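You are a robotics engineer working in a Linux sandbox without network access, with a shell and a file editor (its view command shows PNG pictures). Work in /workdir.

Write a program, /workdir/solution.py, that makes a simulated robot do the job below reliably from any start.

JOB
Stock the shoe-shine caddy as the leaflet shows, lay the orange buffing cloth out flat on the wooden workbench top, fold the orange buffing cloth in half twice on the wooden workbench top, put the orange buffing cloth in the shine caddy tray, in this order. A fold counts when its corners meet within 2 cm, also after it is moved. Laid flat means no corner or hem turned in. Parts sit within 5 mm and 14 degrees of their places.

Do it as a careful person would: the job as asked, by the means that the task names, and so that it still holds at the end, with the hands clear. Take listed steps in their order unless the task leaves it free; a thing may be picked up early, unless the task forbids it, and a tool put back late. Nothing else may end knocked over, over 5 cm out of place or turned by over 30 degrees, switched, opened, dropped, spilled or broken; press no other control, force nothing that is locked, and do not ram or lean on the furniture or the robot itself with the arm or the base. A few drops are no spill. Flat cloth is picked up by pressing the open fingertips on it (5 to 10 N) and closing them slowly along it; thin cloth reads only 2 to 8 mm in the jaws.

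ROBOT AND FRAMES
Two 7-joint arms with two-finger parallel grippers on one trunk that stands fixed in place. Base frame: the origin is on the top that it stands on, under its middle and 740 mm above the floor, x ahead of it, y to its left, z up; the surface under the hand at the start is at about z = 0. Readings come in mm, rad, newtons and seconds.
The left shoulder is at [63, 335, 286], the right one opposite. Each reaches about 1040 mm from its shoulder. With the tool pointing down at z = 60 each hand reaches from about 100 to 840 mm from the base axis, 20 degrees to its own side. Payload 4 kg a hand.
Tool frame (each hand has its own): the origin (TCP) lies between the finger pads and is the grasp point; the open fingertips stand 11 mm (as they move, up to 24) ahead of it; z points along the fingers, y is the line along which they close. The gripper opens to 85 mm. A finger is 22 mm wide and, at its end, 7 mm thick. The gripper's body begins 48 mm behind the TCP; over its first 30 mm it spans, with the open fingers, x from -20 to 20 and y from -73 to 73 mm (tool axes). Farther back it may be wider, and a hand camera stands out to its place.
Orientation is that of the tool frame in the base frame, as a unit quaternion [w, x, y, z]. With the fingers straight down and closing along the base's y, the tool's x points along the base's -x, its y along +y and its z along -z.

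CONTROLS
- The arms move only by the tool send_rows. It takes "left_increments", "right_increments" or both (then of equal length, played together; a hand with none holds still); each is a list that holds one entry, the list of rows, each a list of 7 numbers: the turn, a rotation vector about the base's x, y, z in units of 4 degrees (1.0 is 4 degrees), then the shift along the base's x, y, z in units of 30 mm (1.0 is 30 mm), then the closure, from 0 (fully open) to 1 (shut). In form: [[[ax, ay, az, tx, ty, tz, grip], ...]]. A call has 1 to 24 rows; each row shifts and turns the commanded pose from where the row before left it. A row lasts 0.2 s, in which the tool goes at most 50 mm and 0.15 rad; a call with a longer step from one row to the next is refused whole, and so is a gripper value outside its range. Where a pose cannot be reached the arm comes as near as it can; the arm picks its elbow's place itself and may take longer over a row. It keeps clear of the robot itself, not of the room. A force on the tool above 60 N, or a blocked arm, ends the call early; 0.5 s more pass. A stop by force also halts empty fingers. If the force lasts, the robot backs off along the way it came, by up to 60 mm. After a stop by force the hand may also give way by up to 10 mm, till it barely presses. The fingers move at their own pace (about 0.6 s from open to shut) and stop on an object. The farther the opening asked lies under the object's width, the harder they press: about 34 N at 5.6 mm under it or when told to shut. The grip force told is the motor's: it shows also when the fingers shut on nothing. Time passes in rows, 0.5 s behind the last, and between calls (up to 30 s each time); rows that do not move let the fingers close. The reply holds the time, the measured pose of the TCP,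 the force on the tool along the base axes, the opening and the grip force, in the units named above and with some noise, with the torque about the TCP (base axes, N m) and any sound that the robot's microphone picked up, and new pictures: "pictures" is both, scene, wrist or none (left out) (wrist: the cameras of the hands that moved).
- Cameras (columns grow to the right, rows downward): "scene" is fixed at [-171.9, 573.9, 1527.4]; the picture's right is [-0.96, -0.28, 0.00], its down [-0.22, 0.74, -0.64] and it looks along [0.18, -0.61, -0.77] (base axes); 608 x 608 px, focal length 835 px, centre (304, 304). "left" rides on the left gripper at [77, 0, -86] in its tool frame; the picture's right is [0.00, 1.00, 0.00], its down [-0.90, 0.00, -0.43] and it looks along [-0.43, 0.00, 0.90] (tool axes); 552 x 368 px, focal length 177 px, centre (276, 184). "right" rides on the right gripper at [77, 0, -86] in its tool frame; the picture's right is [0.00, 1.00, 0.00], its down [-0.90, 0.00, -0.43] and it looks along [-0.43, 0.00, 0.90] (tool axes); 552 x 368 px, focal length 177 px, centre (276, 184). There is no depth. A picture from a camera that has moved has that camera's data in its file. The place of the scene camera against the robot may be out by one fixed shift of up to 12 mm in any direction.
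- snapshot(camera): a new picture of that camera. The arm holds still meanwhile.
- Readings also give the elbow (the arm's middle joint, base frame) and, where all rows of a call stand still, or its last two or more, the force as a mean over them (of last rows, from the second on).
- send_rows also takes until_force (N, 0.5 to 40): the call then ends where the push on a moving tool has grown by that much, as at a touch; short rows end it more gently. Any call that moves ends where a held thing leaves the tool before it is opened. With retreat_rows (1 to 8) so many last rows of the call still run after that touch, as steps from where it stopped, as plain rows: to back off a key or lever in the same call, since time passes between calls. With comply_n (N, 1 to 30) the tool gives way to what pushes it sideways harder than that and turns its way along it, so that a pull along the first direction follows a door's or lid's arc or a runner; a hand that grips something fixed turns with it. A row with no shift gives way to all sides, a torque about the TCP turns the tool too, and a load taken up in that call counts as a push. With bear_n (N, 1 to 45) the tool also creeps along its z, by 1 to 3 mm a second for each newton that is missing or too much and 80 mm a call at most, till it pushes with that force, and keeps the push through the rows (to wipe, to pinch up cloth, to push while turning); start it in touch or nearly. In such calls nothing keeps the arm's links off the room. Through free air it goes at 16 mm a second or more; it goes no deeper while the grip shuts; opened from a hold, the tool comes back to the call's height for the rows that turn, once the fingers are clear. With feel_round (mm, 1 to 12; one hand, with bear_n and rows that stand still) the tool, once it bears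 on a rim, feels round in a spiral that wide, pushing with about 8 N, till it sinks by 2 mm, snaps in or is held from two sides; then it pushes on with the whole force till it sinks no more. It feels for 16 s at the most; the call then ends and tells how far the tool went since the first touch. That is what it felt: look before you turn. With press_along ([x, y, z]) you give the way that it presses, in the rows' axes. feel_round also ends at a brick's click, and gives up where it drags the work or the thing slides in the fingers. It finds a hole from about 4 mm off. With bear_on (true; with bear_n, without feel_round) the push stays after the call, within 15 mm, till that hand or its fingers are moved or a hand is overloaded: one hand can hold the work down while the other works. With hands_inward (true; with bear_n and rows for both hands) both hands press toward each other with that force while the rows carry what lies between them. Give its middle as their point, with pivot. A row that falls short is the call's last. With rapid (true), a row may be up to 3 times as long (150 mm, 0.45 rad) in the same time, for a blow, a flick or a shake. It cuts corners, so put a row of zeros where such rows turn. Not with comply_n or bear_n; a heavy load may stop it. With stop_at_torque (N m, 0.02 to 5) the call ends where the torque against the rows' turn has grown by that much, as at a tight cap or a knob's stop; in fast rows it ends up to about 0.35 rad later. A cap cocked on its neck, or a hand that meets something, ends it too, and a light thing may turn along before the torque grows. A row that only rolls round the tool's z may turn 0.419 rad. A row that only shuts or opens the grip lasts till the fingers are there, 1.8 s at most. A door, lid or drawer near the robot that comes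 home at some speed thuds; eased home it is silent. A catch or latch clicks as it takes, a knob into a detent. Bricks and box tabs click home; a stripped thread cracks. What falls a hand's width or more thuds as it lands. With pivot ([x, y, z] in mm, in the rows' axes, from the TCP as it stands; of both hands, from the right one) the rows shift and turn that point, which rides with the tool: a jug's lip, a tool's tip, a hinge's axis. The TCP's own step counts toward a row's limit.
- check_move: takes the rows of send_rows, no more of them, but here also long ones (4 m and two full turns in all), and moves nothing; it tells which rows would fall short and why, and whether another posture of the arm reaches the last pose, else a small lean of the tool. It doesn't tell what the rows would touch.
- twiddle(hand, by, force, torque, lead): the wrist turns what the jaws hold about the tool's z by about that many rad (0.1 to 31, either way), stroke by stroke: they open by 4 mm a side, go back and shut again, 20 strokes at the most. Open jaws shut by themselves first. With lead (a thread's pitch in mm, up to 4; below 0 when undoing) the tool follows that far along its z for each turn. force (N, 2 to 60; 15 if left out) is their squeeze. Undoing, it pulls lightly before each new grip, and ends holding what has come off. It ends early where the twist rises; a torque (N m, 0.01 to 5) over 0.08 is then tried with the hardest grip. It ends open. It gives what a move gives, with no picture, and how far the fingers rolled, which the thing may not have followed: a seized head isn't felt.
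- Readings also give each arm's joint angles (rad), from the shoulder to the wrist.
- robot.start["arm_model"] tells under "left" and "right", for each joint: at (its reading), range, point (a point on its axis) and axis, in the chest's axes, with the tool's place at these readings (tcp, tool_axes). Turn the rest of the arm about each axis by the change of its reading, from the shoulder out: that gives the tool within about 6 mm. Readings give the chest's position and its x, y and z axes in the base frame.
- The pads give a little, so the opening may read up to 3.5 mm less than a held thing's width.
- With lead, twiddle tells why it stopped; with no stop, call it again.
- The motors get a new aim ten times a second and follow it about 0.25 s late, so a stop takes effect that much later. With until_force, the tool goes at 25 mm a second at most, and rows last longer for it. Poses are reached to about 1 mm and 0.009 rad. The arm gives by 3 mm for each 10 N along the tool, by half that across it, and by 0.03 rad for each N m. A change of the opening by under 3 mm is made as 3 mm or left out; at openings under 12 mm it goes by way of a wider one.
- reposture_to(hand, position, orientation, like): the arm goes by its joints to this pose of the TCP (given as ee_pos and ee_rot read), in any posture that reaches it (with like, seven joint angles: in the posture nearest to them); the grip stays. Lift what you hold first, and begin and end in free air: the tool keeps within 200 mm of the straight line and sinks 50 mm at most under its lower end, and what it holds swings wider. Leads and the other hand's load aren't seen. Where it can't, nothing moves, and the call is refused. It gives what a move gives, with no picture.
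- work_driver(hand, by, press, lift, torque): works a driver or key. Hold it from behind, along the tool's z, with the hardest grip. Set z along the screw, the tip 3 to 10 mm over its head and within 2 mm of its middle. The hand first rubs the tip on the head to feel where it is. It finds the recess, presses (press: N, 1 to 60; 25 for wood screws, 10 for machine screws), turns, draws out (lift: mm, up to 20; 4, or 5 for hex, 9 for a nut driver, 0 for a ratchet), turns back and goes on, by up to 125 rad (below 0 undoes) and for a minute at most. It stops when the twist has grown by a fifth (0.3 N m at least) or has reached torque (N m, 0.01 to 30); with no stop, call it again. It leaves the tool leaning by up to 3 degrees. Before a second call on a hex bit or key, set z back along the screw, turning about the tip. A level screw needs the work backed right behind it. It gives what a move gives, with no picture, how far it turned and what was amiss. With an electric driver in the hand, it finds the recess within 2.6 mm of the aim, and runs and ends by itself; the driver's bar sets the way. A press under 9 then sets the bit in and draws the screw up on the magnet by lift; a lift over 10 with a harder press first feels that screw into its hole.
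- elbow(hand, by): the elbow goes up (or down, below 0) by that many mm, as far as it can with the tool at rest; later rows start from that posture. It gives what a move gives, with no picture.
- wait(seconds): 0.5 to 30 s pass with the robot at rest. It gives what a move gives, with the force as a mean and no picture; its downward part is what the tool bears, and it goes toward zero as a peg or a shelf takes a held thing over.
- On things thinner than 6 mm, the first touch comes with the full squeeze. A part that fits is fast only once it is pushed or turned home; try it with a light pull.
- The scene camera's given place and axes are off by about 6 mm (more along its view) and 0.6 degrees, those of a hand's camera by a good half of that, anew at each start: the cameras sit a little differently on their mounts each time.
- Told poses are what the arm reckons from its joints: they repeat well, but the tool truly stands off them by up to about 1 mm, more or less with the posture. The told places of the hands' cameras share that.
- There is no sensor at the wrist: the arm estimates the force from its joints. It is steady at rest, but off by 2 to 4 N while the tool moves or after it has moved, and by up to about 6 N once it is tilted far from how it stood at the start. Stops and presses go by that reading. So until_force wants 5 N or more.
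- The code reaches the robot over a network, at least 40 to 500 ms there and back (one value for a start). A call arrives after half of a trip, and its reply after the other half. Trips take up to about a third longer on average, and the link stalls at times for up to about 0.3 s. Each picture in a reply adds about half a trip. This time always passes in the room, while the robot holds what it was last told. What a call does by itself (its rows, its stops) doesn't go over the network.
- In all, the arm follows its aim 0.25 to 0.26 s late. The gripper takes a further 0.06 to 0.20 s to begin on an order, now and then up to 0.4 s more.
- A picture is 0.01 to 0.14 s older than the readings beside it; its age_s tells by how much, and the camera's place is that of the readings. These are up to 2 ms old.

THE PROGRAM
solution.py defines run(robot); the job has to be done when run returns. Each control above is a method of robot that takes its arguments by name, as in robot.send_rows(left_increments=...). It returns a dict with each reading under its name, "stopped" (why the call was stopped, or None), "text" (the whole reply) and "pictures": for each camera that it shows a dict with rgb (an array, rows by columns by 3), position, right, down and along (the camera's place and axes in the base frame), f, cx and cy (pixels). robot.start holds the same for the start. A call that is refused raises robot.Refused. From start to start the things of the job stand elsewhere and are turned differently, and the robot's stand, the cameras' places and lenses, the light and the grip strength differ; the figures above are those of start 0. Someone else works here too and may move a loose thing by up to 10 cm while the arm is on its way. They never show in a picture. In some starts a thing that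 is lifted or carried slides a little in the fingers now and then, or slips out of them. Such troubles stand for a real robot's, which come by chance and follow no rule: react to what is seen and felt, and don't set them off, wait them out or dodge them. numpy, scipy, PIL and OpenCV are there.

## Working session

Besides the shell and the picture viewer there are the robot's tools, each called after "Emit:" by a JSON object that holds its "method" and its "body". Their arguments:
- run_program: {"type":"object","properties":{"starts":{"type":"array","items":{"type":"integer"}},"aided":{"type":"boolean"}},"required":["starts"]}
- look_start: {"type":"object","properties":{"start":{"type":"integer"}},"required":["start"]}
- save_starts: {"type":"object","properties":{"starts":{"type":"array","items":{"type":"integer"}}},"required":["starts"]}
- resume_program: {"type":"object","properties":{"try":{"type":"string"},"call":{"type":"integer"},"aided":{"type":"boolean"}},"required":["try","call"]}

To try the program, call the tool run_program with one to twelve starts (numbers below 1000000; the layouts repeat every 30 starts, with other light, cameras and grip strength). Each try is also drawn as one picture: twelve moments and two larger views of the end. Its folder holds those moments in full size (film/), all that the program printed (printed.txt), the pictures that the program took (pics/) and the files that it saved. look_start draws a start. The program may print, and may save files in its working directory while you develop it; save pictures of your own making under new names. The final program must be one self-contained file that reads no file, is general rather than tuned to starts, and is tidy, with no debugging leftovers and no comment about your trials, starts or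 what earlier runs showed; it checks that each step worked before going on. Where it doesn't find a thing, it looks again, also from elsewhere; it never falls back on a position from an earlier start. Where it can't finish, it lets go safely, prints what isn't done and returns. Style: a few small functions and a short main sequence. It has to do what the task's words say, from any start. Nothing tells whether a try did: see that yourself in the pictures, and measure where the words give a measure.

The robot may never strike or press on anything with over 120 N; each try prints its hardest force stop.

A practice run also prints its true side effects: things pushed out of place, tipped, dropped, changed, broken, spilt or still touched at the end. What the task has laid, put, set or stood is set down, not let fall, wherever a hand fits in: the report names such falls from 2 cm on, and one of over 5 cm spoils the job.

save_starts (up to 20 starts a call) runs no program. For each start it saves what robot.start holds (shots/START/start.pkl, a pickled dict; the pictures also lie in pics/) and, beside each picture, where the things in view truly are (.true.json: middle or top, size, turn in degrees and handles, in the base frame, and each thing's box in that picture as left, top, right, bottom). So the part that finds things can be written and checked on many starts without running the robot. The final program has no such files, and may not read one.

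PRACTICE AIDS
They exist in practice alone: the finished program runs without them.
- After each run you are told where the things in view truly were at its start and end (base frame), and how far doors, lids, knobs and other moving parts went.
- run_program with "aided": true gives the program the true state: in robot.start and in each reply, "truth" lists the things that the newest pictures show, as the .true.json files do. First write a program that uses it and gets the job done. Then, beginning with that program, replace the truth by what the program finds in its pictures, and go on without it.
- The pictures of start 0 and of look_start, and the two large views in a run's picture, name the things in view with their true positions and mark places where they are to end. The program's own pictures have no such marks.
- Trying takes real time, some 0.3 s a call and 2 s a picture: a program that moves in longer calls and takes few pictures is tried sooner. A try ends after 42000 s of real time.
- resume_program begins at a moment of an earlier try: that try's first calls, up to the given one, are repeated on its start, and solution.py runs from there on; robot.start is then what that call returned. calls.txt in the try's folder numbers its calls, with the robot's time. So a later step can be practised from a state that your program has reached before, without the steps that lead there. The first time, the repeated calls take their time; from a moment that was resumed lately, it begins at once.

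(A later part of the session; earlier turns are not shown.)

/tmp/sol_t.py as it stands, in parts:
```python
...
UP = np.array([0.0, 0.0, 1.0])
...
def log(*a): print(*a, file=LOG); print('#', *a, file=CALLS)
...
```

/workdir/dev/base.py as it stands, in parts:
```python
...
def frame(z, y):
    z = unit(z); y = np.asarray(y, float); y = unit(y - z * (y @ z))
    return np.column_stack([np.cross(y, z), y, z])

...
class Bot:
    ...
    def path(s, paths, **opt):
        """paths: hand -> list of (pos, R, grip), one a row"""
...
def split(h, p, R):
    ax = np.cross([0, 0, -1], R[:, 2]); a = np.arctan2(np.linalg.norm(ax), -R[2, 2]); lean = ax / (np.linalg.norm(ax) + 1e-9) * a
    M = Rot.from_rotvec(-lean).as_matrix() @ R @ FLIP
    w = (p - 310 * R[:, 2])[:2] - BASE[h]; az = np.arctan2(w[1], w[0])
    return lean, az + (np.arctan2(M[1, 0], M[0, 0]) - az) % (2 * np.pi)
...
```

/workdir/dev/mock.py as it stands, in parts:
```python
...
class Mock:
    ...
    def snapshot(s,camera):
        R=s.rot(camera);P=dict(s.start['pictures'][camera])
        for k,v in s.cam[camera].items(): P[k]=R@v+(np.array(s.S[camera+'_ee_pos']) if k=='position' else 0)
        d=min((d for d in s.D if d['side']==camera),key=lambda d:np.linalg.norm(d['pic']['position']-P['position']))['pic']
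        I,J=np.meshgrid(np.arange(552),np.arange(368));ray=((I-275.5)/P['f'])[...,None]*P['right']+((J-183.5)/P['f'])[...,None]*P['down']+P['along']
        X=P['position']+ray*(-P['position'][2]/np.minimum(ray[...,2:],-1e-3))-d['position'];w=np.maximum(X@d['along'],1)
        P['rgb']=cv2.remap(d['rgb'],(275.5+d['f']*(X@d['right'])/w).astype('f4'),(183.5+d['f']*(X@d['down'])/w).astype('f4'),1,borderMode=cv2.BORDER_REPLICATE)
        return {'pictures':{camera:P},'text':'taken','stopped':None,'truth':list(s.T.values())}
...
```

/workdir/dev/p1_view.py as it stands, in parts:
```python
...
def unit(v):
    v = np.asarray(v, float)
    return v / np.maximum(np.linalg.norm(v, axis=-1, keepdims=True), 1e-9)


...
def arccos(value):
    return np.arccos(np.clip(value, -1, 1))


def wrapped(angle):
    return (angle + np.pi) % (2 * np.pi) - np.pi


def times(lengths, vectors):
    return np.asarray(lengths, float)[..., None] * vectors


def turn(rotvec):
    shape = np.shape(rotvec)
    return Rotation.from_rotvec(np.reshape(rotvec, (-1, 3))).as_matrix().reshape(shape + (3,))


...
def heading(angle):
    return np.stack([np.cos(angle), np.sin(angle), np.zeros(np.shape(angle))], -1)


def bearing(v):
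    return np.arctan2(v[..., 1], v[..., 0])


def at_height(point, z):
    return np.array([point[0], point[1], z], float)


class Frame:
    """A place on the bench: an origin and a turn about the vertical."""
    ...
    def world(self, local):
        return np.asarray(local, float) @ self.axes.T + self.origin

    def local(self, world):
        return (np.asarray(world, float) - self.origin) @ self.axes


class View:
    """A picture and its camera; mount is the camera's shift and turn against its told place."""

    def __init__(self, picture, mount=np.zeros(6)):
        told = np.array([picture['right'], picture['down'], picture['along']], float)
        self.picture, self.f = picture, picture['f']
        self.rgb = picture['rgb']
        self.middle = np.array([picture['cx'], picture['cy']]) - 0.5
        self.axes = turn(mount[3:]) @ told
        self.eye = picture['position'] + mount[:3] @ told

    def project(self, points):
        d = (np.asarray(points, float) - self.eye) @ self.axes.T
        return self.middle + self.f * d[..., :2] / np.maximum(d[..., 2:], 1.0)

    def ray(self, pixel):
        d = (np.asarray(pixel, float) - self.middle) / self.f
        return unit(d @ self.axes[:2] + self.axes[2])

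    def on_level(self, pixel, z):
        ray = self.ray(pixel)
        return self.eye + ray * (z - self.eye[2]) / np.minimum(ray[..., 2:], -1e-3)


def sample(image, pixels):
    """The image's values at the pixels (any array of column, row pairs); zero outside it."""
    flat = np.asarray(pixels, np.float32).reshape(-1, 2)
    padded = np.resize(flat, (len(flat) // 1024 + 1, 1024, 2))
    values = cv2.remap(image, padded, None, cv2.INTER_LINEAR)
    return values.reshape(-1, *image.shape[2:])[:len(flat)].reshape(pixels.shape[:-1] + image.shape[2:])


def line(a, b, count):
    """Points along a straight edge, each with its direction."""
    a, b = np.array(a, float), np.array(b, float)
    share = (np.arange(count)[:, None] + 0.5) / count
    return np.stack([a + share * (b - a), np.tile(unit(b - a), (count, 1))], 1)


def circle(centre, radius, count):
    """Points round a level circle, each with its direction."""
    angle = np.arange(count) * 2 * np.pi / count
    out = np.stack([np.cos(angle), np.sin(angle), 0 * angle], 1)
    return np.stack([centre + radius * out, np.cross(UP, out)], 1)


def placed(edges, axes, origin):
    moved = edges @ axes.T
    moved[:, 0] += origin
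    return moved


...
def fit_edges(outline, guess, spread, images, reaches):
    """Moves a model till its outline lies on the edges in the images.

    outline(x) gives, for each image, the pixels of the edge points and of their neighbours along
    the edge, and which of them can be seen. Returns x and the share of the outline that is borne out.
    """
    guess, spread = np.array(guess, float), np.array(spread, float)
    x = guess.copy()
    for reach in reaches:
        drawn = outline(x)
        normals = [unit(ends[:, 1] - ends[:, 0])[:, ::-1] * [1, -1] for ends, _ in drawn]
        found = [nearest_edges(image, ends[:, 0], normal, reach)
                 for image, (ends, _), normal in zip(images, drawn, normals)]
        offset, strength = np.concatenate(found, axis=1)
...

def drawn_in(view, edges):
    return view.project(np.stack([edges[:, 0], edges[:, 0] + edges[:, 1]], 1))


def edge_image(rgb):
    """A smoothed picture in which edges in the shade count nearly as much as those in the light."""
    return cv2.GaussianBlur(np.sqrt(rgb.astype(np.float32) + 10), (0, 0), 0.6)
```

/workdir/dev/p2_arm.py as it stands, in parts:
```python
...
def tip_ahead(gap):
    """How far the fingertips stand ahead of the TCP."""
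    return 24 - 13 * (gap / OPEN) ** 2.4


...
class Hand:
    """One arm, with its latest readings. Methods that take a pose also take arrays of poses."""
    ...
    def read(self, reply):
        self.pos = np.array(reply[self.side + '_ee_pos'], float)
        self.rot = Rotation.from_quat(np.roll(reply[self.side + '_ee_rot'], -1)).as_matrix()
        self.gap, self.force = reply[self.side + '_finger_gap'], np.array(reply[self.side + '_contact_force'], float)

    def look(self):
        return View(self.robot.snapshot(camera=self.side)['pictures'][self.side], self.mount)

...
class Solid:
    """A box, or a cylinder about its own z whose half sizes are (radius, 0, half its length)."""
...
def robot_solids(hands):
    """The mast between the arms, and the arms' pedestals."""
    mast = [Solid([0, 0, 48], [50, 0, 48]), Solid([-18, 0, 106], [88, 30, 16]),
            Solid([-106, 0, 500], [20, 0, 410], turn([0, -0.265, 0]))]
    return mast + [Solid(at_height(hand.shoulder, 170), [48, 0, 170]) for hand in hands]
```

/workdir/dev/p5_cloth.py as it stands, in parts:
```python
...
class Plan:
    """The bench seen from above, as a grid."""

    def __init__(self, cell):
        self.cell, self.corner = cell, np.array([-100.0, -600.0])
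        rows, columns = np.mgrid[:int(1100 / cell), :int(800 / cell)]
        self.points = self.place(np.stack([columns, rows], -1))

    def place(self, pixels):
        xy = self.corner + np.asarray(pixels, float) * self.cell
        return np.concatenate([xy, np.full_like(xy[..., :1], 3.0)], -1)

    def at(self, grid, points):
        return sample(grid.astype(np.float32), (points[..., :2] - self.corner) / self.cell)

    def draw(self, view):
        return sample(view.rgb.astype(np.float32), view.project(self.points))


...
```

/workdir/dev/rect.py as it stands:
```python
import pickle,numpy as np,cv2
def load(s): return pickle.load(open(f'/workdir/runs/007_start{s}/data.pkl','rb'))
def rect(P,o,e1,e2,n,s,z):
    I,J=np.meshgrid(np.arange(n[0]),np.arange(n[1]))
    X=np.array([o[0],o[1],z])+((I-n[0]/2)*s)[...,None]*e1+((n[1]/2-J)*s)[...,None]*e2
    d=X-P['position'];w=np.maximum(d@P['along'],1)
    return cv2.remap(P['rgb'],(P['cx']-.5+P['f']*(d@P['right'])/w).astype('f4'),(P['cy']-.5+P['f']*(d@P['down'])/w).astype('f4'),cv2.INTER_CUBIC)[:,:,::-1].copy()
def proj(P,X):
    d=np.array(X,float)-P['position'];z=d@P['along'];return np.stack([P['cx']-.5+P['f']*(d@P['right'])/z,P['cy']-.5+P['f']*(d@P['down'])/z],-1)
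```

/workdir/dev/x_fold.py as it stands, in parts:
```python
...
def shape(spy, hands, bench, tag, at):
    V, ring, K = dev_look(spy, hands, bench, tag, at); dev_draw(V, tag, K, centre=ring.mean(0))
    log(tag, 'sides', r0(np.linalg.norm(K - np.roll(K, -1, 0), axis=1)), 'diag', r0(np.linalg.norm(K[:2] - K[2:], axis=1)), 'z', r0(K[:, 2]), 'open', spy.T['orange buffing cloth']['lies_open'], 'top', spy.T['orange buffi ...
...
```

View /workdir/view/a.jpg

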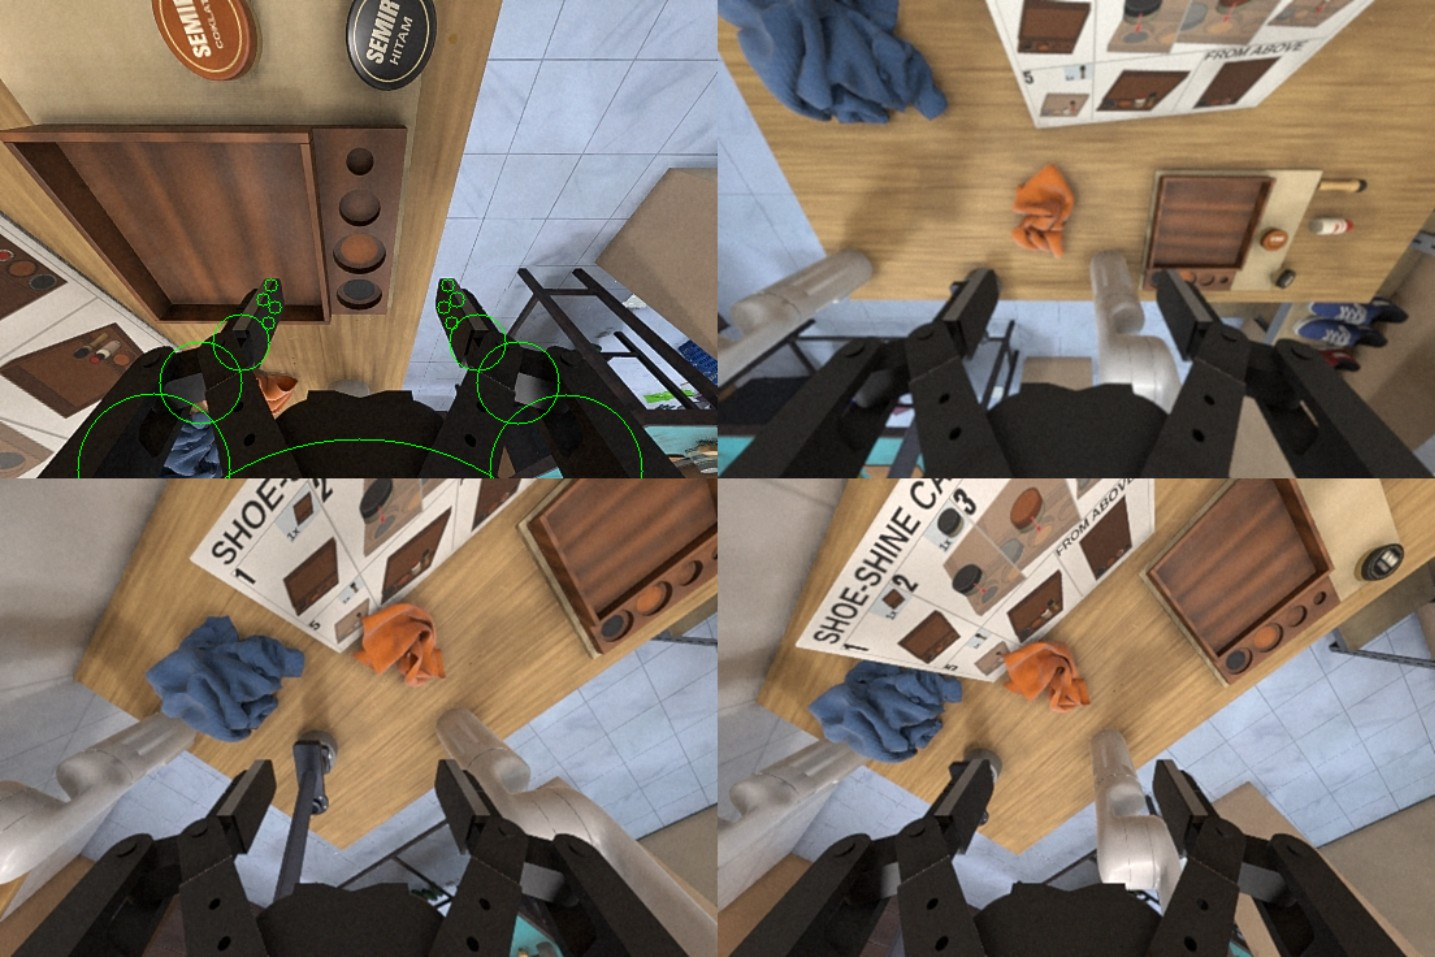

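```bash
cd /workdir; python3 - <<'E'
import re
s=open('dev/p1_view.py').read()
s=s.replace('''    """A picture and its camera; mount is the camera's shift and turn against its told place."""

    def __init__(self, picture, mount=np.zeros(6)):
        told = np.array([picture['right'], picture['down'], picture['along']], float)
        self.picture, self.f = picture, picture['f']
        self.rgb = picture['rgb']
        self.middle = np.array([picture['cx'], picture['cy']]) - 0.5
        self.axes = turn(mount[3:]) @ told
        self.eye = picture['position'] + mount[:3] @ told
''','''    """A hand camera's picture. The mount is the camera's shift and turn against its told place."""

    def __init__(self, picture, pos, rot, gap, mount):
        self.picture, self.pos, self.rot, self.f = picture, pos, rot, picture['f']
        self.middle = np.array([picture['cx'], picture['cy']]) - 0.5
        self.remount(mount)
        self.tones, self.edges = tones(picture['rgb']), edge_image(picture['rgb'])
        self.free = np.zeros(self.tones.shape[:2], np.float32)
        self.free[3:int(self.project(pos + rot @ [23, 0, -48])[1]), 3:-3] = 1
        finger = [(x * half, gap / 2 + y, z) for x in (-1, 1) for half, ys, z in
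                  ((12, (-1, 9), tip_ahead(gap) + 1), (14, (-2, 18), tip_ahead(gap) - 36), (20, (-15, 40), -50)) for y in ys]
        for side in (-1, 1):
            corners = self.project(pos + np.multiply(finger, [1, side, 1]) @ rot.T)
            cv2.fillConvexPoly(self.free, cv2.convexHull(corners.round().astype(np.int32)), 0)

    def remount(self, mount):
        told = np.array([self.picture[name] for name in ('right', 'down', 'along')], float)
        self.axes, self.eye = turn(mount[3:]) @ told, self.picture['position'] + mount[:3] @ told
''')
a=s.index('    def ray(self');b=s.index('def sample(')
s=s[:a]+'''    def at(self, image, points):
        return sample(image, self.project(points))

    def sees(self, points):
        return self.at(self.free, points) > 0.9

    def drawn(self, edges, shown=True):
        """The pixels of edge points and of their neighbours along the edge, and which of them can be seen."""
        return self.project(np.stack([edges[:, 0], edges[:, 0] + edges[:, 1]], 1)), self.sees(edges[:, 0]) & shown


'''+s[b:]
a=s.index('def drawn_in');b=s.index('def edge_image')
s=s[:a]+s[b:]
s=s.replace('''    outline(x) gives, for each image, the pixels of the edge points and of their neighbours along
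    the edge, and which of them can be seen. Returns x and the share of the outline that is borne out.
''','''    outline(x) gives the model as drawn in each image. Returns x and the share of the outline that is borne out.
''')
s+='''

def tones(rgb):
    """How red, how yellow, how light and how rosy each pixel is."""
    red, green, blue = cv2.split(np.log(cv2.GaussianBlur(rgb.astype(np.float32), (0, 0), 0.6) + 6))
    return np.dstack([red - green, green - blue, red, red - 1.6 * green + 0.6 * blue])
'''
open('dev/p1_view.py','w').write(s)
s=open('dev/p2_arm.py').read()
s=s.replace("return View(self.robot.snapshot(camera=self.side)['pictures'][self.side], self.mount)","return View(self.robot.snapshot(camera=self.side)['pictures'][self.side], self.pos, self.rot, self.gap, self.mount)")
open('dev/p2_arm.py','w').write(s)
E
cat > dev/p3_find.py <<'E'


# ---------------------------------------------------------------- the bench, the caddy and the leaflet

ANY = (-9, 9)
COLOURS = {  # ranges of the four tones, counted from those of the bench's wood
    'wood': [(-0.07, 0.08), (-0.1, 0.13), ANY, ANY],
    'brown': [(-0.08, 0.22), ANY, ANY, (0.08, 9)],
    'orange': [(0.14, 9), (-0.17, 9), ANY, ANY],
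    'red': [(0.28, 9), (-9, -0.1), ANY, ANY],
    'black': [(-9, -0.04), ANY, (-9, -0.45), ANY],
    'grey': [(-9, -0.13), (-9, -0.18), ANY, ANY],
    'white': [(-0.3, -0.11), (-0.45, -0.21), (-0.3, 9), ANY],
    'blue': [(-9, -0.3), (-9, -0.45), (-9, -0.35), ANY],
}
WELLS = np.array([[-74, -110.4, 18.7], [-10.5, -110.4, 18.7], [44, -110.4, 18.7], [87, -110.4, 18.7]])
WELL_RADII, BLOCK_TOP, RIM = (27.9, 27.9, 18.9, 10.9), 28.0, 44.0
LEAFLET = np.array([[-210, -96, 0], [210, -96, 0], [210, 57, 265], [-210, 57, 265]])


class Plan:
    """The bench seen from above, as a grid."""

    def __init__(self, cell, corner, size):
        self.cell, self.corner = cell, np.array(corner[:2], float)
        rows, columns = np.mgrid[:int(size[1] / cell), :int(size[0] / cell)]
        self.points = self.place(np.stack([columns, rows], -1))

    def place(self, pixels):
        xy = self.corner + np.asarray(pixels, float) * self.cell
        return np.concatenate([xy, np.full_like(xy[..., :1], 3.0)], -1)

    def at(self, grid, points):
        return sample(grid.astype(np.float32), (points[..., :2] - self.corner) / self.cell)


PLAN = Plan(2.0, (-150, -1150), (1000, 1650))


def wood_tone(views):
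    pixels = np.concatenate([view.tones[view.free > 0] for view in views])
    red, yellow = pixels[:, 0], pixels[:, 1]
    return np.median(pixels[(red > 0.1) & (red < 0.4) & (yellow > 0.28) & (yellow > 1.35 * red)], axis=0)


def coloured(view, wood, *names):
    """For each pixel, from 0 to 1, how well it has one of these colours."""
    tone, ranges = view.tones - wood, np.array([COLOURS[name] for name in names], np.float32)
    inside = np.max([np.minimum(tone - bounds[:, 0], bounds[:, 1] - tone).min(-1) for bounds in ranges], axis=0)
    return np.clip(0.5 + inside / 0.06, 0, 1) * view.free


def pooled(views, images, points, least=1):
    """The images' mean value at each point, over the views that see it."""
    return sum(view.at(image, points) for view, image in zip(views, images)) / np.maximum(
        sum(view.at(view.free, points) for view in views), least)


def largest_patch(mask):
    labels, count = ndimage.label(mask)
    return labels == 1 + np.bincount(labels.ravel())[1:].argmax() if count else mask


def caddy_edges():
    rims = [circle(at_height(well, BLOCK_TOP), radius, int(radius) + 10) for well, radius in zip(WELLS, WELL_RADII)]
    walls = [line([-105, -146, BLOCK_TOP], [105, -146, BLOCK_TOP], 20), line([-100, 146, RIM], [100, 146, RIM], 12)]
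    walls += [line([-100, v, RIM], [100, v, RIM], 16) for v in (-74.7, -67.7)]
    walls += [line([u, -62, RIM], [u, 135, RIM], 14) for u in (-112, -105, 105, 112)]
    walls += [line([u, -140, BLOCK_TOP], [u, -80, BLOCK_TOP], 8) for u in (-112, 112)]
    return np.concatenate(rims + walls + [circle(well, 19.8, 30) for well in WELLS[:2]])


def finger_edges(view):
    y, z = view.gap / 2, tip_ahead(view.gap)
    ends = [((11, y + 1, z), (11, y + 6, z), 8), ((9, y, z), (-9, y, z), 12), ((-11, y, z - 2), (-11, y, z - 33), 20),
            ((11, y + 7, z - 1), (11, y + 7, z - 6), 5)]
    edges = [line(np.multiply(a, [1, side, 1]), np.multiply(b, [1, side, 1]), count) for a, b, count in ends for side in (-1, 1)]
    return placed(np.concatenate(edges), view.rot, view.pos)


def fit_frame(frame, edges, views, spread, reaches, shown=lambda view, points: True):
    """Shifts and turns a thing on the bench till its edges fit the views."""
    def outline(x):
        moved = Frame(*x)
        return [view.drawn(placed(edges, moved.axes, moved.origin), mask) for view, mask in zip(views, masks)]

    masks = [shown(view, frame.world(edges[:, 0])) for view in views]
    x, quality = fit_edges(outline, [*frame.origin[:2], frame.yaw], [spread, spread, spread / 150],
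                           [view.edges for view in views], reaches)
    return Frame(*x), quality


def find_caddy(views, wood):
    brown = pooled(views, [coloured(view, wood, 'brown') for view in views], PLAN.points + UP * 30)
    patch = largest_patch(cv2.blur((cv2.blur(brown, (9, 9)) > 0.5).astype(np.float32), (25, 25)) > 0.55)
    if not 0.6 < patch.sum() * PLAN.cell ** 2 / (224 * 292) < 1.5:
        return None
    a, b, c, _ = cv2.boxPoints(cv2.minAreaRect(PLAN.points[patch][:, :2].astype(np.float32)))
    yaw = bearing(min(a - b, c - b, key=np.linalg.norm))
    caddy, quality = max((fit_frame(Frame(*(a + c) / 2, yaw + flip), caddy_edges(), views, 10, (6, 5, 4, 3, 2, 2))
                          for flip in (0, np.pi)), key=lambda fit: fit[1])
    return caddy if quality > 0.25 else None


def find_leaflet(views, wood):
    """Seeks the leaflet's foot, a white edge of its length with bare wood before and beside it."""
    white, bare = (pooled(views, [coloured(view, wood, name) for view in views], PLAN.points) for name in ('white', 'wood'))
    border = PLAN.points[::2, ::2][np.minimum(cv2.blur(white, (7, 7)), cv2.blur(bare, (7, 7)))[::2, ::2] > 0.25]
    if len(border) == 0:
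        return None
    along = np.linspace(-200, 200, 15)
    inside = np.array([(x, 8, 0) for x in along])
    outside = np.array([(x, -10, 0) for x in along] + [(x, y, 0) for x in (-228, 228) for y in (-5, 0, 5, 10)])
    yaws = np.radians(np.arange(0, 360, 2))
    scores = np.array([PLAN.at(white, border[:, None] + inside @ axes.T).mean(1)
                       + PLAN.at(bare, border[:, None] + outside @ axes.T).mean(1) for axes in turn(times(yaws, UP))])
    k, cell = np.unravel_index(scores.argmax(), scores.shape)
    rough = Frame(*(border[cell] + 96 * heading(yaws[k] + np.pi / 2))[:2], yaws[k])
    edges = np.concatenate([line(LEAFLET[k - 1], LEAFLET[k], 30) for k in range(4)])
    return fit_frame(rough, edges, views, 10, (8, 6, 4, 3, 2, 2))[0] if scores.max() > 1.3 else None


def calibrate(views, caddy):
    """Finds the camera's true mount from the open fingers and from the caddy as seen from several sides."""
    first, edges = views[0], caddy_edges()
    fingers = finger_edges(first)
    lit = edge_image(np.max([view.picture['rgb'] for view in views], axis=0))

    def fingers_drawn(x):
        first.remount(np.r_[x, 0, 0, 0][:6])
        return [(first.drawn(fingers)[0], np.ones(len(fingers)))]

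    def all_drawn(x):
        for view in views:
            view.remount(x[:6])
        moved = Frame(*x[6:])
        return [view.drawn(placed(edges, moved.axes, moved.origin)) for view in views] + fingers_drawn(x[:6])

    shifted = max((fit_edges(fingers_drawn, guess, [5, 5, 5], [lit], (6, 4, 3, 2, 2))
                   for guess in product((-4, 4), (-4, 4), (0,))), key=lambda fit: fit[1])[0]
    x, quality = fit_edges(all_drawn, [*shifted, 0, 0, 0, *caddy.origin[:2], caddy.yaw], [3, 3, 3, 0.008, 0.008, 0.008, 6, 6, 0.03],
                           [view.edges for view in views] + [lit], (7, 5, 4, 3, 3, 2, 2, 1.5))
    all_drawn(x)
    return x[:6], Frame(*x[6:]), quality


class Heap:
    """Something soft that lies on the bench, known by the cells that it covers."""

    def __init__(self, cells):
        self.away = ndimage.distance_transform_edt(~cells).astype(np.float32) * PLAN.cell if cells.any() else cells + 999.0

    def distance(self, points):
        return np.maximum(999 - PLAN.at(999 - self.away, points) - 18 * (points[..., 2] < 40), points[..., 2] - 150)


class Bench:
    """What stands on the bench, as solids to keep clear of and as a map of the free wood."""

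    def __init__(self, hands, views, wood, caddy, leaflet):
        def box(u, v, top):
            return Solid(caddy.world([np.mean(u), np.mean(v), 0]), [np.ptp(u) / 2, np.ptp(v) / 2, top], caddy.axes)

        bare = np.max([view.at(coloured(view, wood, 'wood'), PLAN.points) for view in views], axis=0) > 0.6
        bare = largest_patch(ndimage.binary_opening(bare, iterations=4))
        top = cv2.fillConvexPoly(np.zeros(bare.shape, np.uint8), cv2.convexHull(cv2.findNonZero(bare.astype(np.uint8))), 1) > 0
        blue = pooled(views, [coloured(view, wood, 'blue') for view in views], PLAN.points) > 0.3
        (_, near, _), (end, wall, _) = np.percentile(caddy.local(PLAN.points[bare]), [0.05, 99.95], axis=0)
        self.wood, self.caddy, self.top = wood, caddy, top
        self.fixed = robot_solids(hands) + [
            Heap(largest_patch(ndimage.binary_opening(blue & top & ~bare, iterations=3))),
            box((-2000, 2000), (wall, 2000), 2000), box((end + 30, 2000), (-2000, 2000), 2000),
            box((-2000, 2000), (-2000, near - 230), 2000), box((-120, 230), (-155, 155), 12), box((-112, 112), (-146, -70), BLOCK_TOP),
            box((-112, 112), (-74.7, -67.7), RIM), box((-112, 112), (139, 146), RIM),
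            box((-112, -105), (-74, 146), RIM), box((105, 112), (-74, 146), RIM)]
        self.middle = (hands[0].shoulder + hands[1].shoulder) * [0.5, 0.5, 0] + [170, -40, 0]
        self.furnish(leaflet, [])

    def furnish(self, leaflet, parts):
        self.leaflet, self.parts = leaflet, parts
        plate = Solid(leaflet.world(LEAFLET.mean(0)), [210, 3, 153], leaflet.axes @ turn([-np.pi / 6, 0, 0]))
        self.solids = self.fixed + [plate] + [part.solid() for part in parts]
        filled = [Solid(leaflet.origin, [210, 96, 10], leaflet.axes)] + self.solids
        free = self.top & (np.min([solid.distance(PLAN.points) for solid in filled], axis=0) > 0)
        self.clear = (ndimage.distance_transform_edt(free) - ndimage.distance_transform_edt(~free)).astype(np.float32) * PLAN.cell


# ---------------------------------------------------------------- the parts

class Kind:
    """A part that is round about its axis.

    Its profile and the rings that show on it are (height, radius) pairs; so is its mark, a patch of these colours.
    """

    def __init__(self, name, well, profile, rings, mark, colours, grips):
        self.name, self.well, self.rings, self.mark, self.colours, self.grips = name, well, rings, mark, colours, grips
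        self.heights, self.radii = np.array(profile, float).T
        self.length = self.heights[-1]

    def radius(self, height):
        return np.interp(height, self.heights, self.radii, -1, -1)


TIN = [(0, 26), (11.9, 26), (12, 27), (23, 27), (24, 26)], [(12, 27), (23.6, 26.8), (24, 22)], (24, 25)
KINDS = [
    Kind('black tin', 0, *TIN, ('black', 'grey'), (18,)),
    Kind('tan tin', 1, *TIN, ('orange',), (18,)),
    Kind('bottle', 2, [(0, 18), (46, 18), (53.9, 13), (54, 13), (71, 13)], [(0, 18), (54, 13), (71, 13)],
         (65, 13), ('red',), (36,)),
    Kind('dauber', 3, [(0, 10), (38, 8.3), (55, 9.5), (62, 14), (69, 14), (70, 12.5), (86, 13.5)], [(0, 10), (70, 13), (86, 13.3)],
         (80, 13), ('black',), (42,)),
]


class Part:
    """A part where it is: the middle of its foot, and its axis."""

    def __init__(self, kind, foot, axis):
        self.kind, self.foot, self.axis = kind, np.array(foot, float), unit(axis)
        across = unit(np.cross(self.axis, np.eye(3)[abs(self.axis).argmin()]))
        self.axes = np.array([across, np.cross(self.axis, across), self.axis]).T

    def at(self, height):
        return self.foot + times(height, self.axis)

    def solid(self):
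        return Solid(self.at(self.kind.length / 2), [self.kind.radii.max(), 0, self.kind.length / 2], self.axes)

    def hides(self, points, eye):
        steps = points[:, None] + np.array([1.5, 3, 6, 10, 15, 22, 30, 40, 55, 70])[:, None] * unit(eye - points)[:, None]
        x, y, height = np.moveaxis((steps - self.foot) @ self.axes, -1, 0)
        return (np.hypot(x, y) < self.kind.radius(height) - 0.3).any(1)

    def edges(self, eye):
        """The rings and the two sides that make up the part's outline as seen from the eye."""
        kind, (x, y, _) = self.kind, (eye - self.foot) @ self.axes
        edges = [circle(UP * height, radius, 10 + int(radius)) for height, radius in kind.rings]
        heights = np.arange(2, kind.length - 1, 2.5)
        for side in (-1, 1):
            out = heading(np.arctan2(y, x) + side * arccos(kind.radius(heights) / np.hypot(x, y)))
            below, above = (times(kind.radius(heights + step), out) + times(heights + step, UP) for step in (-0.5, 0.5))
            edges.append(np.stack([(below + above) / 2, unit(above - below)], 1))
        return placed(np.concatenate(edges), self.axes, self.foot)


def in_caddy(caddy, points):
    return (abs(caddy.local(points)[..., :2]) < [112, 146]).all(-1)


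def fit_part(part, views, caddy, spread, reaches, axes=np.eye(3)):
    """Shifts and turns a part, by about the spread along and about the axes, till it fits the views."""
    def moved(x, points, ways):
        rot = turn(axes @ x[3:])
        return (points - middle) @ rot.T + middle + axes @ x[:3], ways @ rot.T

    def outline(x):
        return [view.drawn(np.stack(moved(x, edges[:, 0], edges[:, 1]), 1), shown) for view, edges, shown in models]

    for some in (reaches[:-2], reaches[-2:]):
        middle, models = part.at(part.kind.length / 2), []
        for view in views:
            edges = part.edges(view.eye)
            sunk = in_caddy(caddy, edges[:, 0]) & (edges[:, 0, 2] < BLOCK_TOP + 1)
            models.append((view, edges, ~part.hides(edges[:, 0], view.eye) & ~sunk))
        x, quality = fit_edges(outline, np.zeros(6), spread, [view.edges for view in views], some)
        part = Part(part.kind, *moved(x, part.foot, part.axis))
    return part, quality


def marks_of(kind, views, images, caddy):
    """The likeliest places of a part's mark: a round patch of its colour at the same place in all views."""
    plan, (height, radius) = Plan(3.0, np.mean([view.pos for view in views], axis=0) - 390, (780, 780)), kind.mark
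    distance = np.hypot(*np.mgrid[-16:17, -16:17]) * plan.cell
    disc, ring = distance < radius, abs(distance - radius - 10) < 5
    kernel = (disc / disc.sum() - ring / ring.sum()).astype(np.float32)
    levels = np.arange(20, height + 32, 6)
    scores = np.array([cv2.filter2D(pooled(views, images, plan.points + UP * (z - 3), 2), -1, kernel)
                       * ~(in_caddy(caddy, plan.points) & (z < 36)) for z in levels])
    peaks = np.argwhere((scores == ndimage.maximum_filter(scores, (len(levels) * 2, 9, 9))) & (scores > 0.3))
    peaks = sorted(peaks, key=lambda peak: -scores[tuple(peak)])[:3]
    return [at_height(plan.points[row, column], levels[level]) for level, row, column in peaks]


def find_part(kind, views, bench):
    """Tries each likely mark with the part standing and lying, and keeps what fits best in outline and colour."""
    images, (height, radius), found = [coloured(view, bench.wood, *kind.colours) for view in views], kind.mark, []
    for mark in marks_of(kind, views, images, bench.caddy):
        lying = list(heading(np.arange(16) * np.pi / 8)) if height > 2 * radius and mark[2] < 55 else []
        rough = [fit_part(Part(kind, mark - height * axis, axis), views, bench.caddy, [3, 3, 5, 0.15, 0.15, 0.15], (3, 2, 2))
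                 for axis in lying or [UP]]
        for part, _ in sorted(rough, key=lambda fit: -fit[1])[:3]:
            part, quality = fit_part(part, views, bench.caddy, [3, 3, 4, 0.2, 0.2, 0.2], (3, 2, 2, 1.5, 1.5))
            patch = part.at(height) + circle(0 * UP, 0.7 * radius, 12)[:, 0] @ part.axes.T
            found.append((quality * pooled(views, images, patch, 2).mean(), part))
    merit, part = max(found, key=lambda fit: fit[0], default=(0, None))
    return part if merit > 0.2 else None
E
sed -i 's/self.picture, self.pos, self.rot, self.f = picture, pos, rot, picture\[.f.\]/self.picture, self.pos, self.rot, self.gap, self.f = picture, pos, rot, gap, picture['"'f'"']/' dev/p1_view.py
cat > dev/t_find.py <<'E'
import sys,pickle,time;sys.path.insert(0,'/workdir/dev')
from rect import load
for f in('p0_head','p1_view','p2_arm','p3_find'): exec(open(f'/workdir/dev/{f}.py').read())
M=pickle.load(open('/workdir/dev/mounts.pkl','rb'));SS=[int(a) for a in sys.argv[1:]] or sorted(M)
class R: pass
NAMES=('black polish tin','tan polish tin','leather cream bottle','polish dauber');ims=[]
for s in SS:
    t0=time.time();D,T=load(s);r=R();r.start=pickle.load(open(f'/workdir/shots/{s}/start.pkl','rb'));hands=[Hand(r,x) for x in('left','right')]
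    V={d['tag']:View(d['pic'],d['pos'],d['rot'],d['gap'],np.zeros(6)) for d in D if d['side']=='right'}
    wide=[V[k] for k in('survey','bench3','bench4')];wood=wood_tone(wide);caddy=find_caddy(wide,wood);c=T['wooden shine caddy']
    e=lambda F,t:(np.round(F.origin[:2]-t['centre'][:2],1).tolist(),round(np.degrees(wrapped(F.yaw-np.radians(t['yaw']))),1)) if F else None
    e0=e(caddy,c);mount,caddy,q=calibrate([V[k] for k in('parts0','parts1','wells0','wells1','wells2')],caddy)
    for v in V.values():v.remount(mount)
    leaf=find_leaflet(wide,wood);bench=Bench(hands,wide,wood,caddy,leaf)
    print(s,e0,e(caddy,c),round(q,2),'dm',np.round(mount-M[s],3)[:3].round(1),'leaf',e(leaf,T['caddy leaflet']),'wall',round(caddy.local(bench.fixed[6].centre)[1]-bench.fixed[6].half[1]),'end',round(caddy.local(bench.fixed[7].centre)[0]-bench.fixed[7].half[0]),round(time.time()-t0,1))
    o=[]
    for k,n in zip(KINDS,NAMES):
        p=find_part(k,[V['parts0'],V['survey'],V['parts1']][:int(sys.argv[0]!='')+1],bench)
        o.append(None if p is None else (np.round(p.at(k.length/2)-T[n]['centre'],1).tolist(),round(np.degrees(arccos(p.axis[2])))-T[n]['tilt']))
    print('    ',o,round(time.time()-t0,1))
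    ims.append(np.clip(bench.clear*2+60*(bench.clear>0),0,255).astype('u1')[::-3,::-3].T)
cv2.imwrite('/workdir/view/a.jpg',np.vstack([np.hstack(ims[i:i+4]) for i in range(0,len(ims)//4*4,4)]) if len(ims)>3 else ims[0])
E
python3 dev/t_find.py
```

```text
1 ([1.3, -3.2], np.float64(0.2)) ([-0.2, 0.1], np.float64(-0.1)) 0.75 dm [-0.  -0.1 -1. ] leaf ([-0.9, 0.6], np.float64(-0.5)) wall 588 end 607 1.8
     [([-1.6, 0.9, -4.5], 10), ([-2.6, 0.3, -7.9], 11), ([-2.0, 1.0, -2.7], 4), ([-351.7, -17.9, 10.2], 17)] 3.3
2 ([-2.5, 3.0], np.float64(0.3)) ([0.5, -0.5], np.float64(0.0)) 0.88 dm [-0.3 -0.  -0.4] leaf ([15.8, -8.6], np.float64(-0.0)) wall 589 end 555 1.5
     [([0.6, -0.7, -0.6], 9), ([2.1, -0.1, -6.9], 12), ([-0.4, 0.4, -0.2], 1), ([-236.1, -198.3, 16.9], 7)] 3.0
3 ([-2.2, -6.6], np.float64(-0.1)) ([0.3, 0.2], np.float64(-0.1)) 0.75 dm [-0.3 -0.  -1. ] leaf ([3.2, -18.5], np.float64(1.9)) wall 589 end 604 1.8
     [([-8.6, -0.1, -16.0], -15), ([-1.3, -2.1, -6.8], -5), ([-2.0, 1.0, -3.9], 5), ([-0.2, 0.0, -1.0], 0)] 3.1
6 ([-0.2, 1.7], np.float64(-0.3)) ([0.7, 0.4], np.float64(-0.2)) 0.78 dm [ 0.5  1.4 -0. ] leaf ([-1.0, -0.4], np.float64(-0.3)) wall 589 end 551 1.6
     [([-0.5, -2.3, -7.9], -18), ([-0.1, -0.8, -12.2], -5), ([-2.2, -1.1, -0.4], 3), ([1.5, -0.4, -0.0], 2)] 3.4
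12 ([-2.8, -2.0], np.float64(0.2)) ([0.7, 0.5], np.float64(0.0)) 0.83 dm [ 0.4 -0.  -0.4] leaf ([-2.4, 0.6], np.float64(0.6)) wall 588 end 554 1.6
     [([0.2, -0.7, -1.6], 11), ([1.1, 1.0, -2.7], 15), ([-0.6, -0.4, -0.1], 1), ([-225.7, -231.6, 19.1], 1)] 3.4
14 ([3.6, -3.9], np.float64(0.1)) ([0.3, 0.9], np.float64(-0.1)) 0.74 dm [ 0.2 -0.3 -1.1] leaf ([-1.3, 0.4], np.float64(0.2)) wall 589 end 608 1.7
     [([-6.1, -0.4, -12.5], -15), ([-1.0, 1.1, -3.2], 14), ([-0.6, 0.5, -0.9], -2), ([-248.1, 21.3, 16.7], -6)] 3.5
16 ([-3.4, -1.8], np.float64(-1.8)) ([0.2, -0.0], np.float64(-0.2)) 0.81 dm [ 0.1 -0.  -0.6] leaf ([-2.2, -0.8], np.float64(0.2)) wall 587 end 579 1.8
     [([-1.3, -0.3, -9.3], 5), ([-1.3, 1.0, -8.6], -9), ([-4.0, 2.3, -3.4], 8), ([-366.7, -20.5, 5.7], 4)] 3.3
18 ([2.7, -2.8], np.float64(0.0)) ([0.9, 0.6], np.float64(0.0)) 0.79 dm [1.6 1.2 4.2] leaf ([-0.5, 2.3], np.float64(-0.2)) wall 590 end 572 1.9
     [([0.7, 0.0, -8.7], -21), ([1.2, -1.1, -2.4], 10), ([0.9, 0.1, -1.8], -1), ([1.6, 1.0, 0.5], 1)] 3.5
20 ([-1.1, 0.6], np.float64(-0.1)) ([0.0, 0.3], np.float64(-0.1)) 0.79 dm [0.8 0.6 0.3] leaf ([-1.9, -0.6], np.float64(-0.1)) wall 589 end 565 1.6
     [([-1.5, -0.2, -11.6], -14), ([1.0, 3.7, 14.2], 10), ([-1.4, 0.6, -1.5], -1), ([0.3, -0.7, -0.5], 2)] 3.2
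22 ([-3.6, 1.0], np.float64(-0.1)) ([0.5, -0.7], np.float64(0.0)) 0.83 dm [-0.1  0.6 -1. ] leaf ([-2.4, 0.8], np.float64(0.0)) wall 590 end 555 1.5
     [([1.1, -1.2, -2.3], 10), ([-1.6, 1.9, 1.9], 12), ([0.4, 0.7, 1.5], 2), ([0.1, 0.3, 0.3], 1)] 3.1
23 ([-1.7, 2.9], np.float64(-1.8)) ([0.6, -0.1], np.float64(-0.2)) 0.71 dm [-1.  -0.5 -1.2] leaf ([-2.7, -0.4], np.float64(0.1)) wall 585 end 579 2.0
     [([-4.2, 1.8, -5.7], 3), ([-2.4, 0.6, -4.2], -16), ([-2.0, 3.3, -2.8], 6), ([-2.1, 1.5, -0.5], 2)] 3.4
26 ([0.6, 0.2], np.float64(0.0)) ([-0.2, 0.3], np.float64(-0.0)) 0.85 dm [-0.  -0.1  0. ] leaf ([-1.6, 0.1], np.float64(-0.4)) wall 587 end 581 1.8
     [([-3.9, 1.1, -5.7], 3), ([-1.7, 2.6, -6.0], -8), ([-1.1, 0.1, -3.0], -1), ([0.2, 1.2, -0.8], 1)] 3.3
```

```bash
cd /workdir; python3 - <<'E'
s=open('dev/p3_find.py').read()
a=s.index('    return [at_height(plan.points[row, column]')
s=s[:a]+'''    return [(at_height(plan.points[row, column], levels[level]), scores[level, row, column]) for level, row, column in peaks]


def find_part(kind, views, bench, others):
    """Tries each likely mark with the part standing and lying, and keeps what fits best in outline and colour."""
    images, (height, radius), found = [coloured(view, bench.wood, *kind.colours) for view in views], kind.mark, []
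    for mark, score in marks_of(kind, views, images, bench.caddy):
        if any(other.solid().distance(mark) < 6 for other in others):
            continue
        lying = list(heading(np.arange(16) * np.pi / 8)) if height > 2 * radius and mark[2] < 55 else []
        rough = [fit_part(Part(kind, mark - height * axis, axis), views, bench.caddy, [3, 3, 4, 0.1, 0.1, 0.1], (3, 2, 2))
                 for axis in lying or [UP]]
        for part, _ in sorted(rough, key=lambda fit: -fit[1])[:3]:
            part, quality = fit_part(part, views, bench.caddy, [3, 3, 4, 0.2, 0.2, 0.2], (3, 2, 2, 1.5, 1.5))
            found.append((quality * score, part))
    merit, part = max(found, key=lambda fit: fit[0], default=(0, None))
    return part if merit > 0.15 else None
'''
s=s.replace("fit_frame(rough, edges, views, 10, (8, 6, 4, 3, 2, 2))","fit_frame(rough, edges, views, 10, (8, 8, 6, 6, 4, 3, 2, 2))")
open('dev/p3_find.py','w').write(s)
s=open('dev/t_find.py').read()
s=s.replace("p=find_part(k,[V['parts0'],V['survey'],V['parts1']][:int(sys.argv[0]!='')+1],bench)","""vs=[V[n+'0'],V[n+'1']];p=find_part(k,vs,bench,got)
        if p:
            got.append(p)
            for v in vs[:1]:
                im=cv2.resize(v.picture['rgb'][:,:,::-1],None,fx=3,fy=3,interpolation=cv2.INTER_CUBIC);E=p.edges(v.eye);E=E[~p.hides(E[:,0],v.eye)]
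                for x in v.project(E[:,0]):im[tuple(np.clip(x*3+1.5,0,[1655,1103]).astype(int)[::-1])]=(0,255,0)
                crops.append(cv2.getRectSubPix(im,(200,200),tuple(map(float,v.project(p.at(k.length/2))*3))))""").replace("o=[]\n","o=[];got=[]\n").replace("ims=[]","ims=[];crops=[]")
s+="cv2.imwrite('/workdir/view/b.png',np.vstack([np.hstack(crops[i:i+8]) for i in range(0,min(32,len(crops)//8*8),8)]))\n"
open('dev/t_find.py','w').write(s)
E
python3 dev/t_find.py | sed 's/np.float64//g'
```

```text
1 ([1.3, -3.2], (0.2)) ([-0.2, 0.1], (-0.1)) 0.75 dm [-0.  -0.1 -1. ] leaf ([-0.9, 0.7], (-0.5)) wall 588 end 607 1.8
     [([0.9, -3.1, 2.1], 7), ([-1.9, 0.9, -6.7], 6), ([-0.8, 0.1, 2.9], 1), ([-338.3, -4.5, 32.1], -1)] 3.5
2 ([-2.5, 3.0], (0.3)) ([0.5, -0.5], (0.0)) 0.88 dm [-0.3 -0.  -0.4] leaf ([9.3, -4.8], (-0.0)) wall 589 end 555 1.6
     [([-0.1, 0.2, -0.3], 2), ([0.6, -0.1, -0.3], 1), ([-0.2, 0.4, -0.5], 1), ([-0.2, 0.1, 0.8], 1)] 3.2
3 ([-2.2, -6.6], (-0.1)) ([0.3, 0.2], (-0.1)) 0.75 dm [-0.3 -0.  -1. ] leaf ([-0.4, -9.7], (0.7)) wall 589 end 604 1.8
     [([-2.5, -1.1, -7.0], -15), ([1.2, -2.4, -3.6], -9), ([-0.2, 0.4, 2.6], 1), ([-0.4, -0.2, -0.2], 0)] 3.2
6 ([-0.2, 1.7], (-0.3)) ([0.7, 0.4], (-0.2)) 0.78 dm [ 0.5  1.4 -0. ] leaf ([-1.1, -0.4], (-0.3)) wall 589 end 551 1.5
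     [([1.0, -2.1, -2.6], -18), ([2.6, -2.4, -3.3], -12), ([0.4, -0.5, 4.4], 0), ([0.4, 0.4, 1.6], 1)] 3.3
12 ([-2.8, -2.0], (0.2)) ([0.7, 0.5], (0.0)) 0.83 dm [ 0.4 -0.  -0.4] leaf ([-2.4, 0.6], (0.6)) wall 588 end 554 1.5
     [([-1.5, -2.3, -2.0], 5), ([-4.6, -4.2, -15.8], 6), ([-0.4, -0.9, 1.9], 1), ([0.0, 0.4, -1.9], -1)] 3.3
14 ([3.6, -3.9], (0.1)) ([0.3, 0.9], (-0.1)) 0.74 dm [ 0.2 -0.3 -1.1] leaf ([-1.3, 0.4], (0.2)) wall 589 end 608 1.5
     [([0.0, -1.0, -2.8], -16), ([-0.7, 2.9, -7.5], 8), ([0.3, 5.6, 3.0], -4), ([-0.0, 0.7, 0.5], 3)] 3.4
16 ([-3.4, -1.8], (-1.8)) ([0.2, -0.0], (-0.2)) 0.81 dm [ 0.1 -0.  -0.6] leaf ([-2.2, -0.8], (0.2)) wall 587 end 579 2.1
     [([-2.0, 1.0, -3.5], 4), ([-0.1, 1.3, -3.7], 0), ([-0.4, 0.6, 1.9], 0), ([-0.5, 0.4, 0.2], 3)] 4.1
18 ([2.7, -2.8], (0.0)) ([0.9, 0.6], (0.0)) 0.79 dm [1.6 1.2 4.2] leaf ([-0.5, 2.2], (-0.2)) wall 590 end 572 1.9
     [([2.0, 0.7, -8.3], -17), ([1.1, 0.4, -0.4], 3), ([0.7, -0.7, 1.9], 1), ([0.7, -0.2, 0.7], 1)] 3.7
20 ([-1.1, 0.6], (-0.1)) ([0.0, 0.3], (-0.1)) 0.79 dm [0.8 0.6 0.3] leaf ([-1.9, -0.6], (-0.1)) wall 589 end 565 1.6
     [([-3.2, -0.6, -6.3], -11), ([3.0, -2.7, 5.9], 10), ([-0.3, 0.5, 0.6], 0), ([0.0, -0.6, 0.7], 1)] 3.6
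22 ([-3.6, 1.0], (-0.1)) ([0.5, -0.7], (0.0)) 0.83 dm [-0.1  0.6 -1. ] leaf ([-2.4, 0.8], (0.0)) wall 590 end 555 1.6
     [([-1.0, -1.5, -2.1], 4), ([-0.2, -0.4, -3.9], 8), ([0.6, -0.1, 4.5], 1), ([0.4, -0.7, 0.7], 1)] 3.2
23 ([-1.7, 2.9], (-1.8)) ([0.6, -0.1], (-0.2)) 0.71 dm [-1.  -0.5 -1.2] leaf ([-2.7, -0.4], (0.1)) wall 585 end 579 2.0
     [([-2.0, 1.5, -3.9], 8), ([2.0, -1.4, -2.6], -16), ([-0.0, 1.1, 1.3], 0), ([0.2, 0.7, 0.1], 1)] 3.6
26 ([0.6, 0.2], (0.0)) ([-0.2, 0.3], (-0.0)) 0.85 dm [-0.  -0.1  0. ] leaf ([-1.6, 0.1], (-0.4)) wall 587 end 581 1.8
     [([-1.1, 0.9, -0.2], 5), ([-0.8, 0.6, -2.5], -8), ([0.1, -0.6, 1.6], 1), ([0.6, 0.7, 0.5], 1)] 3.8
```

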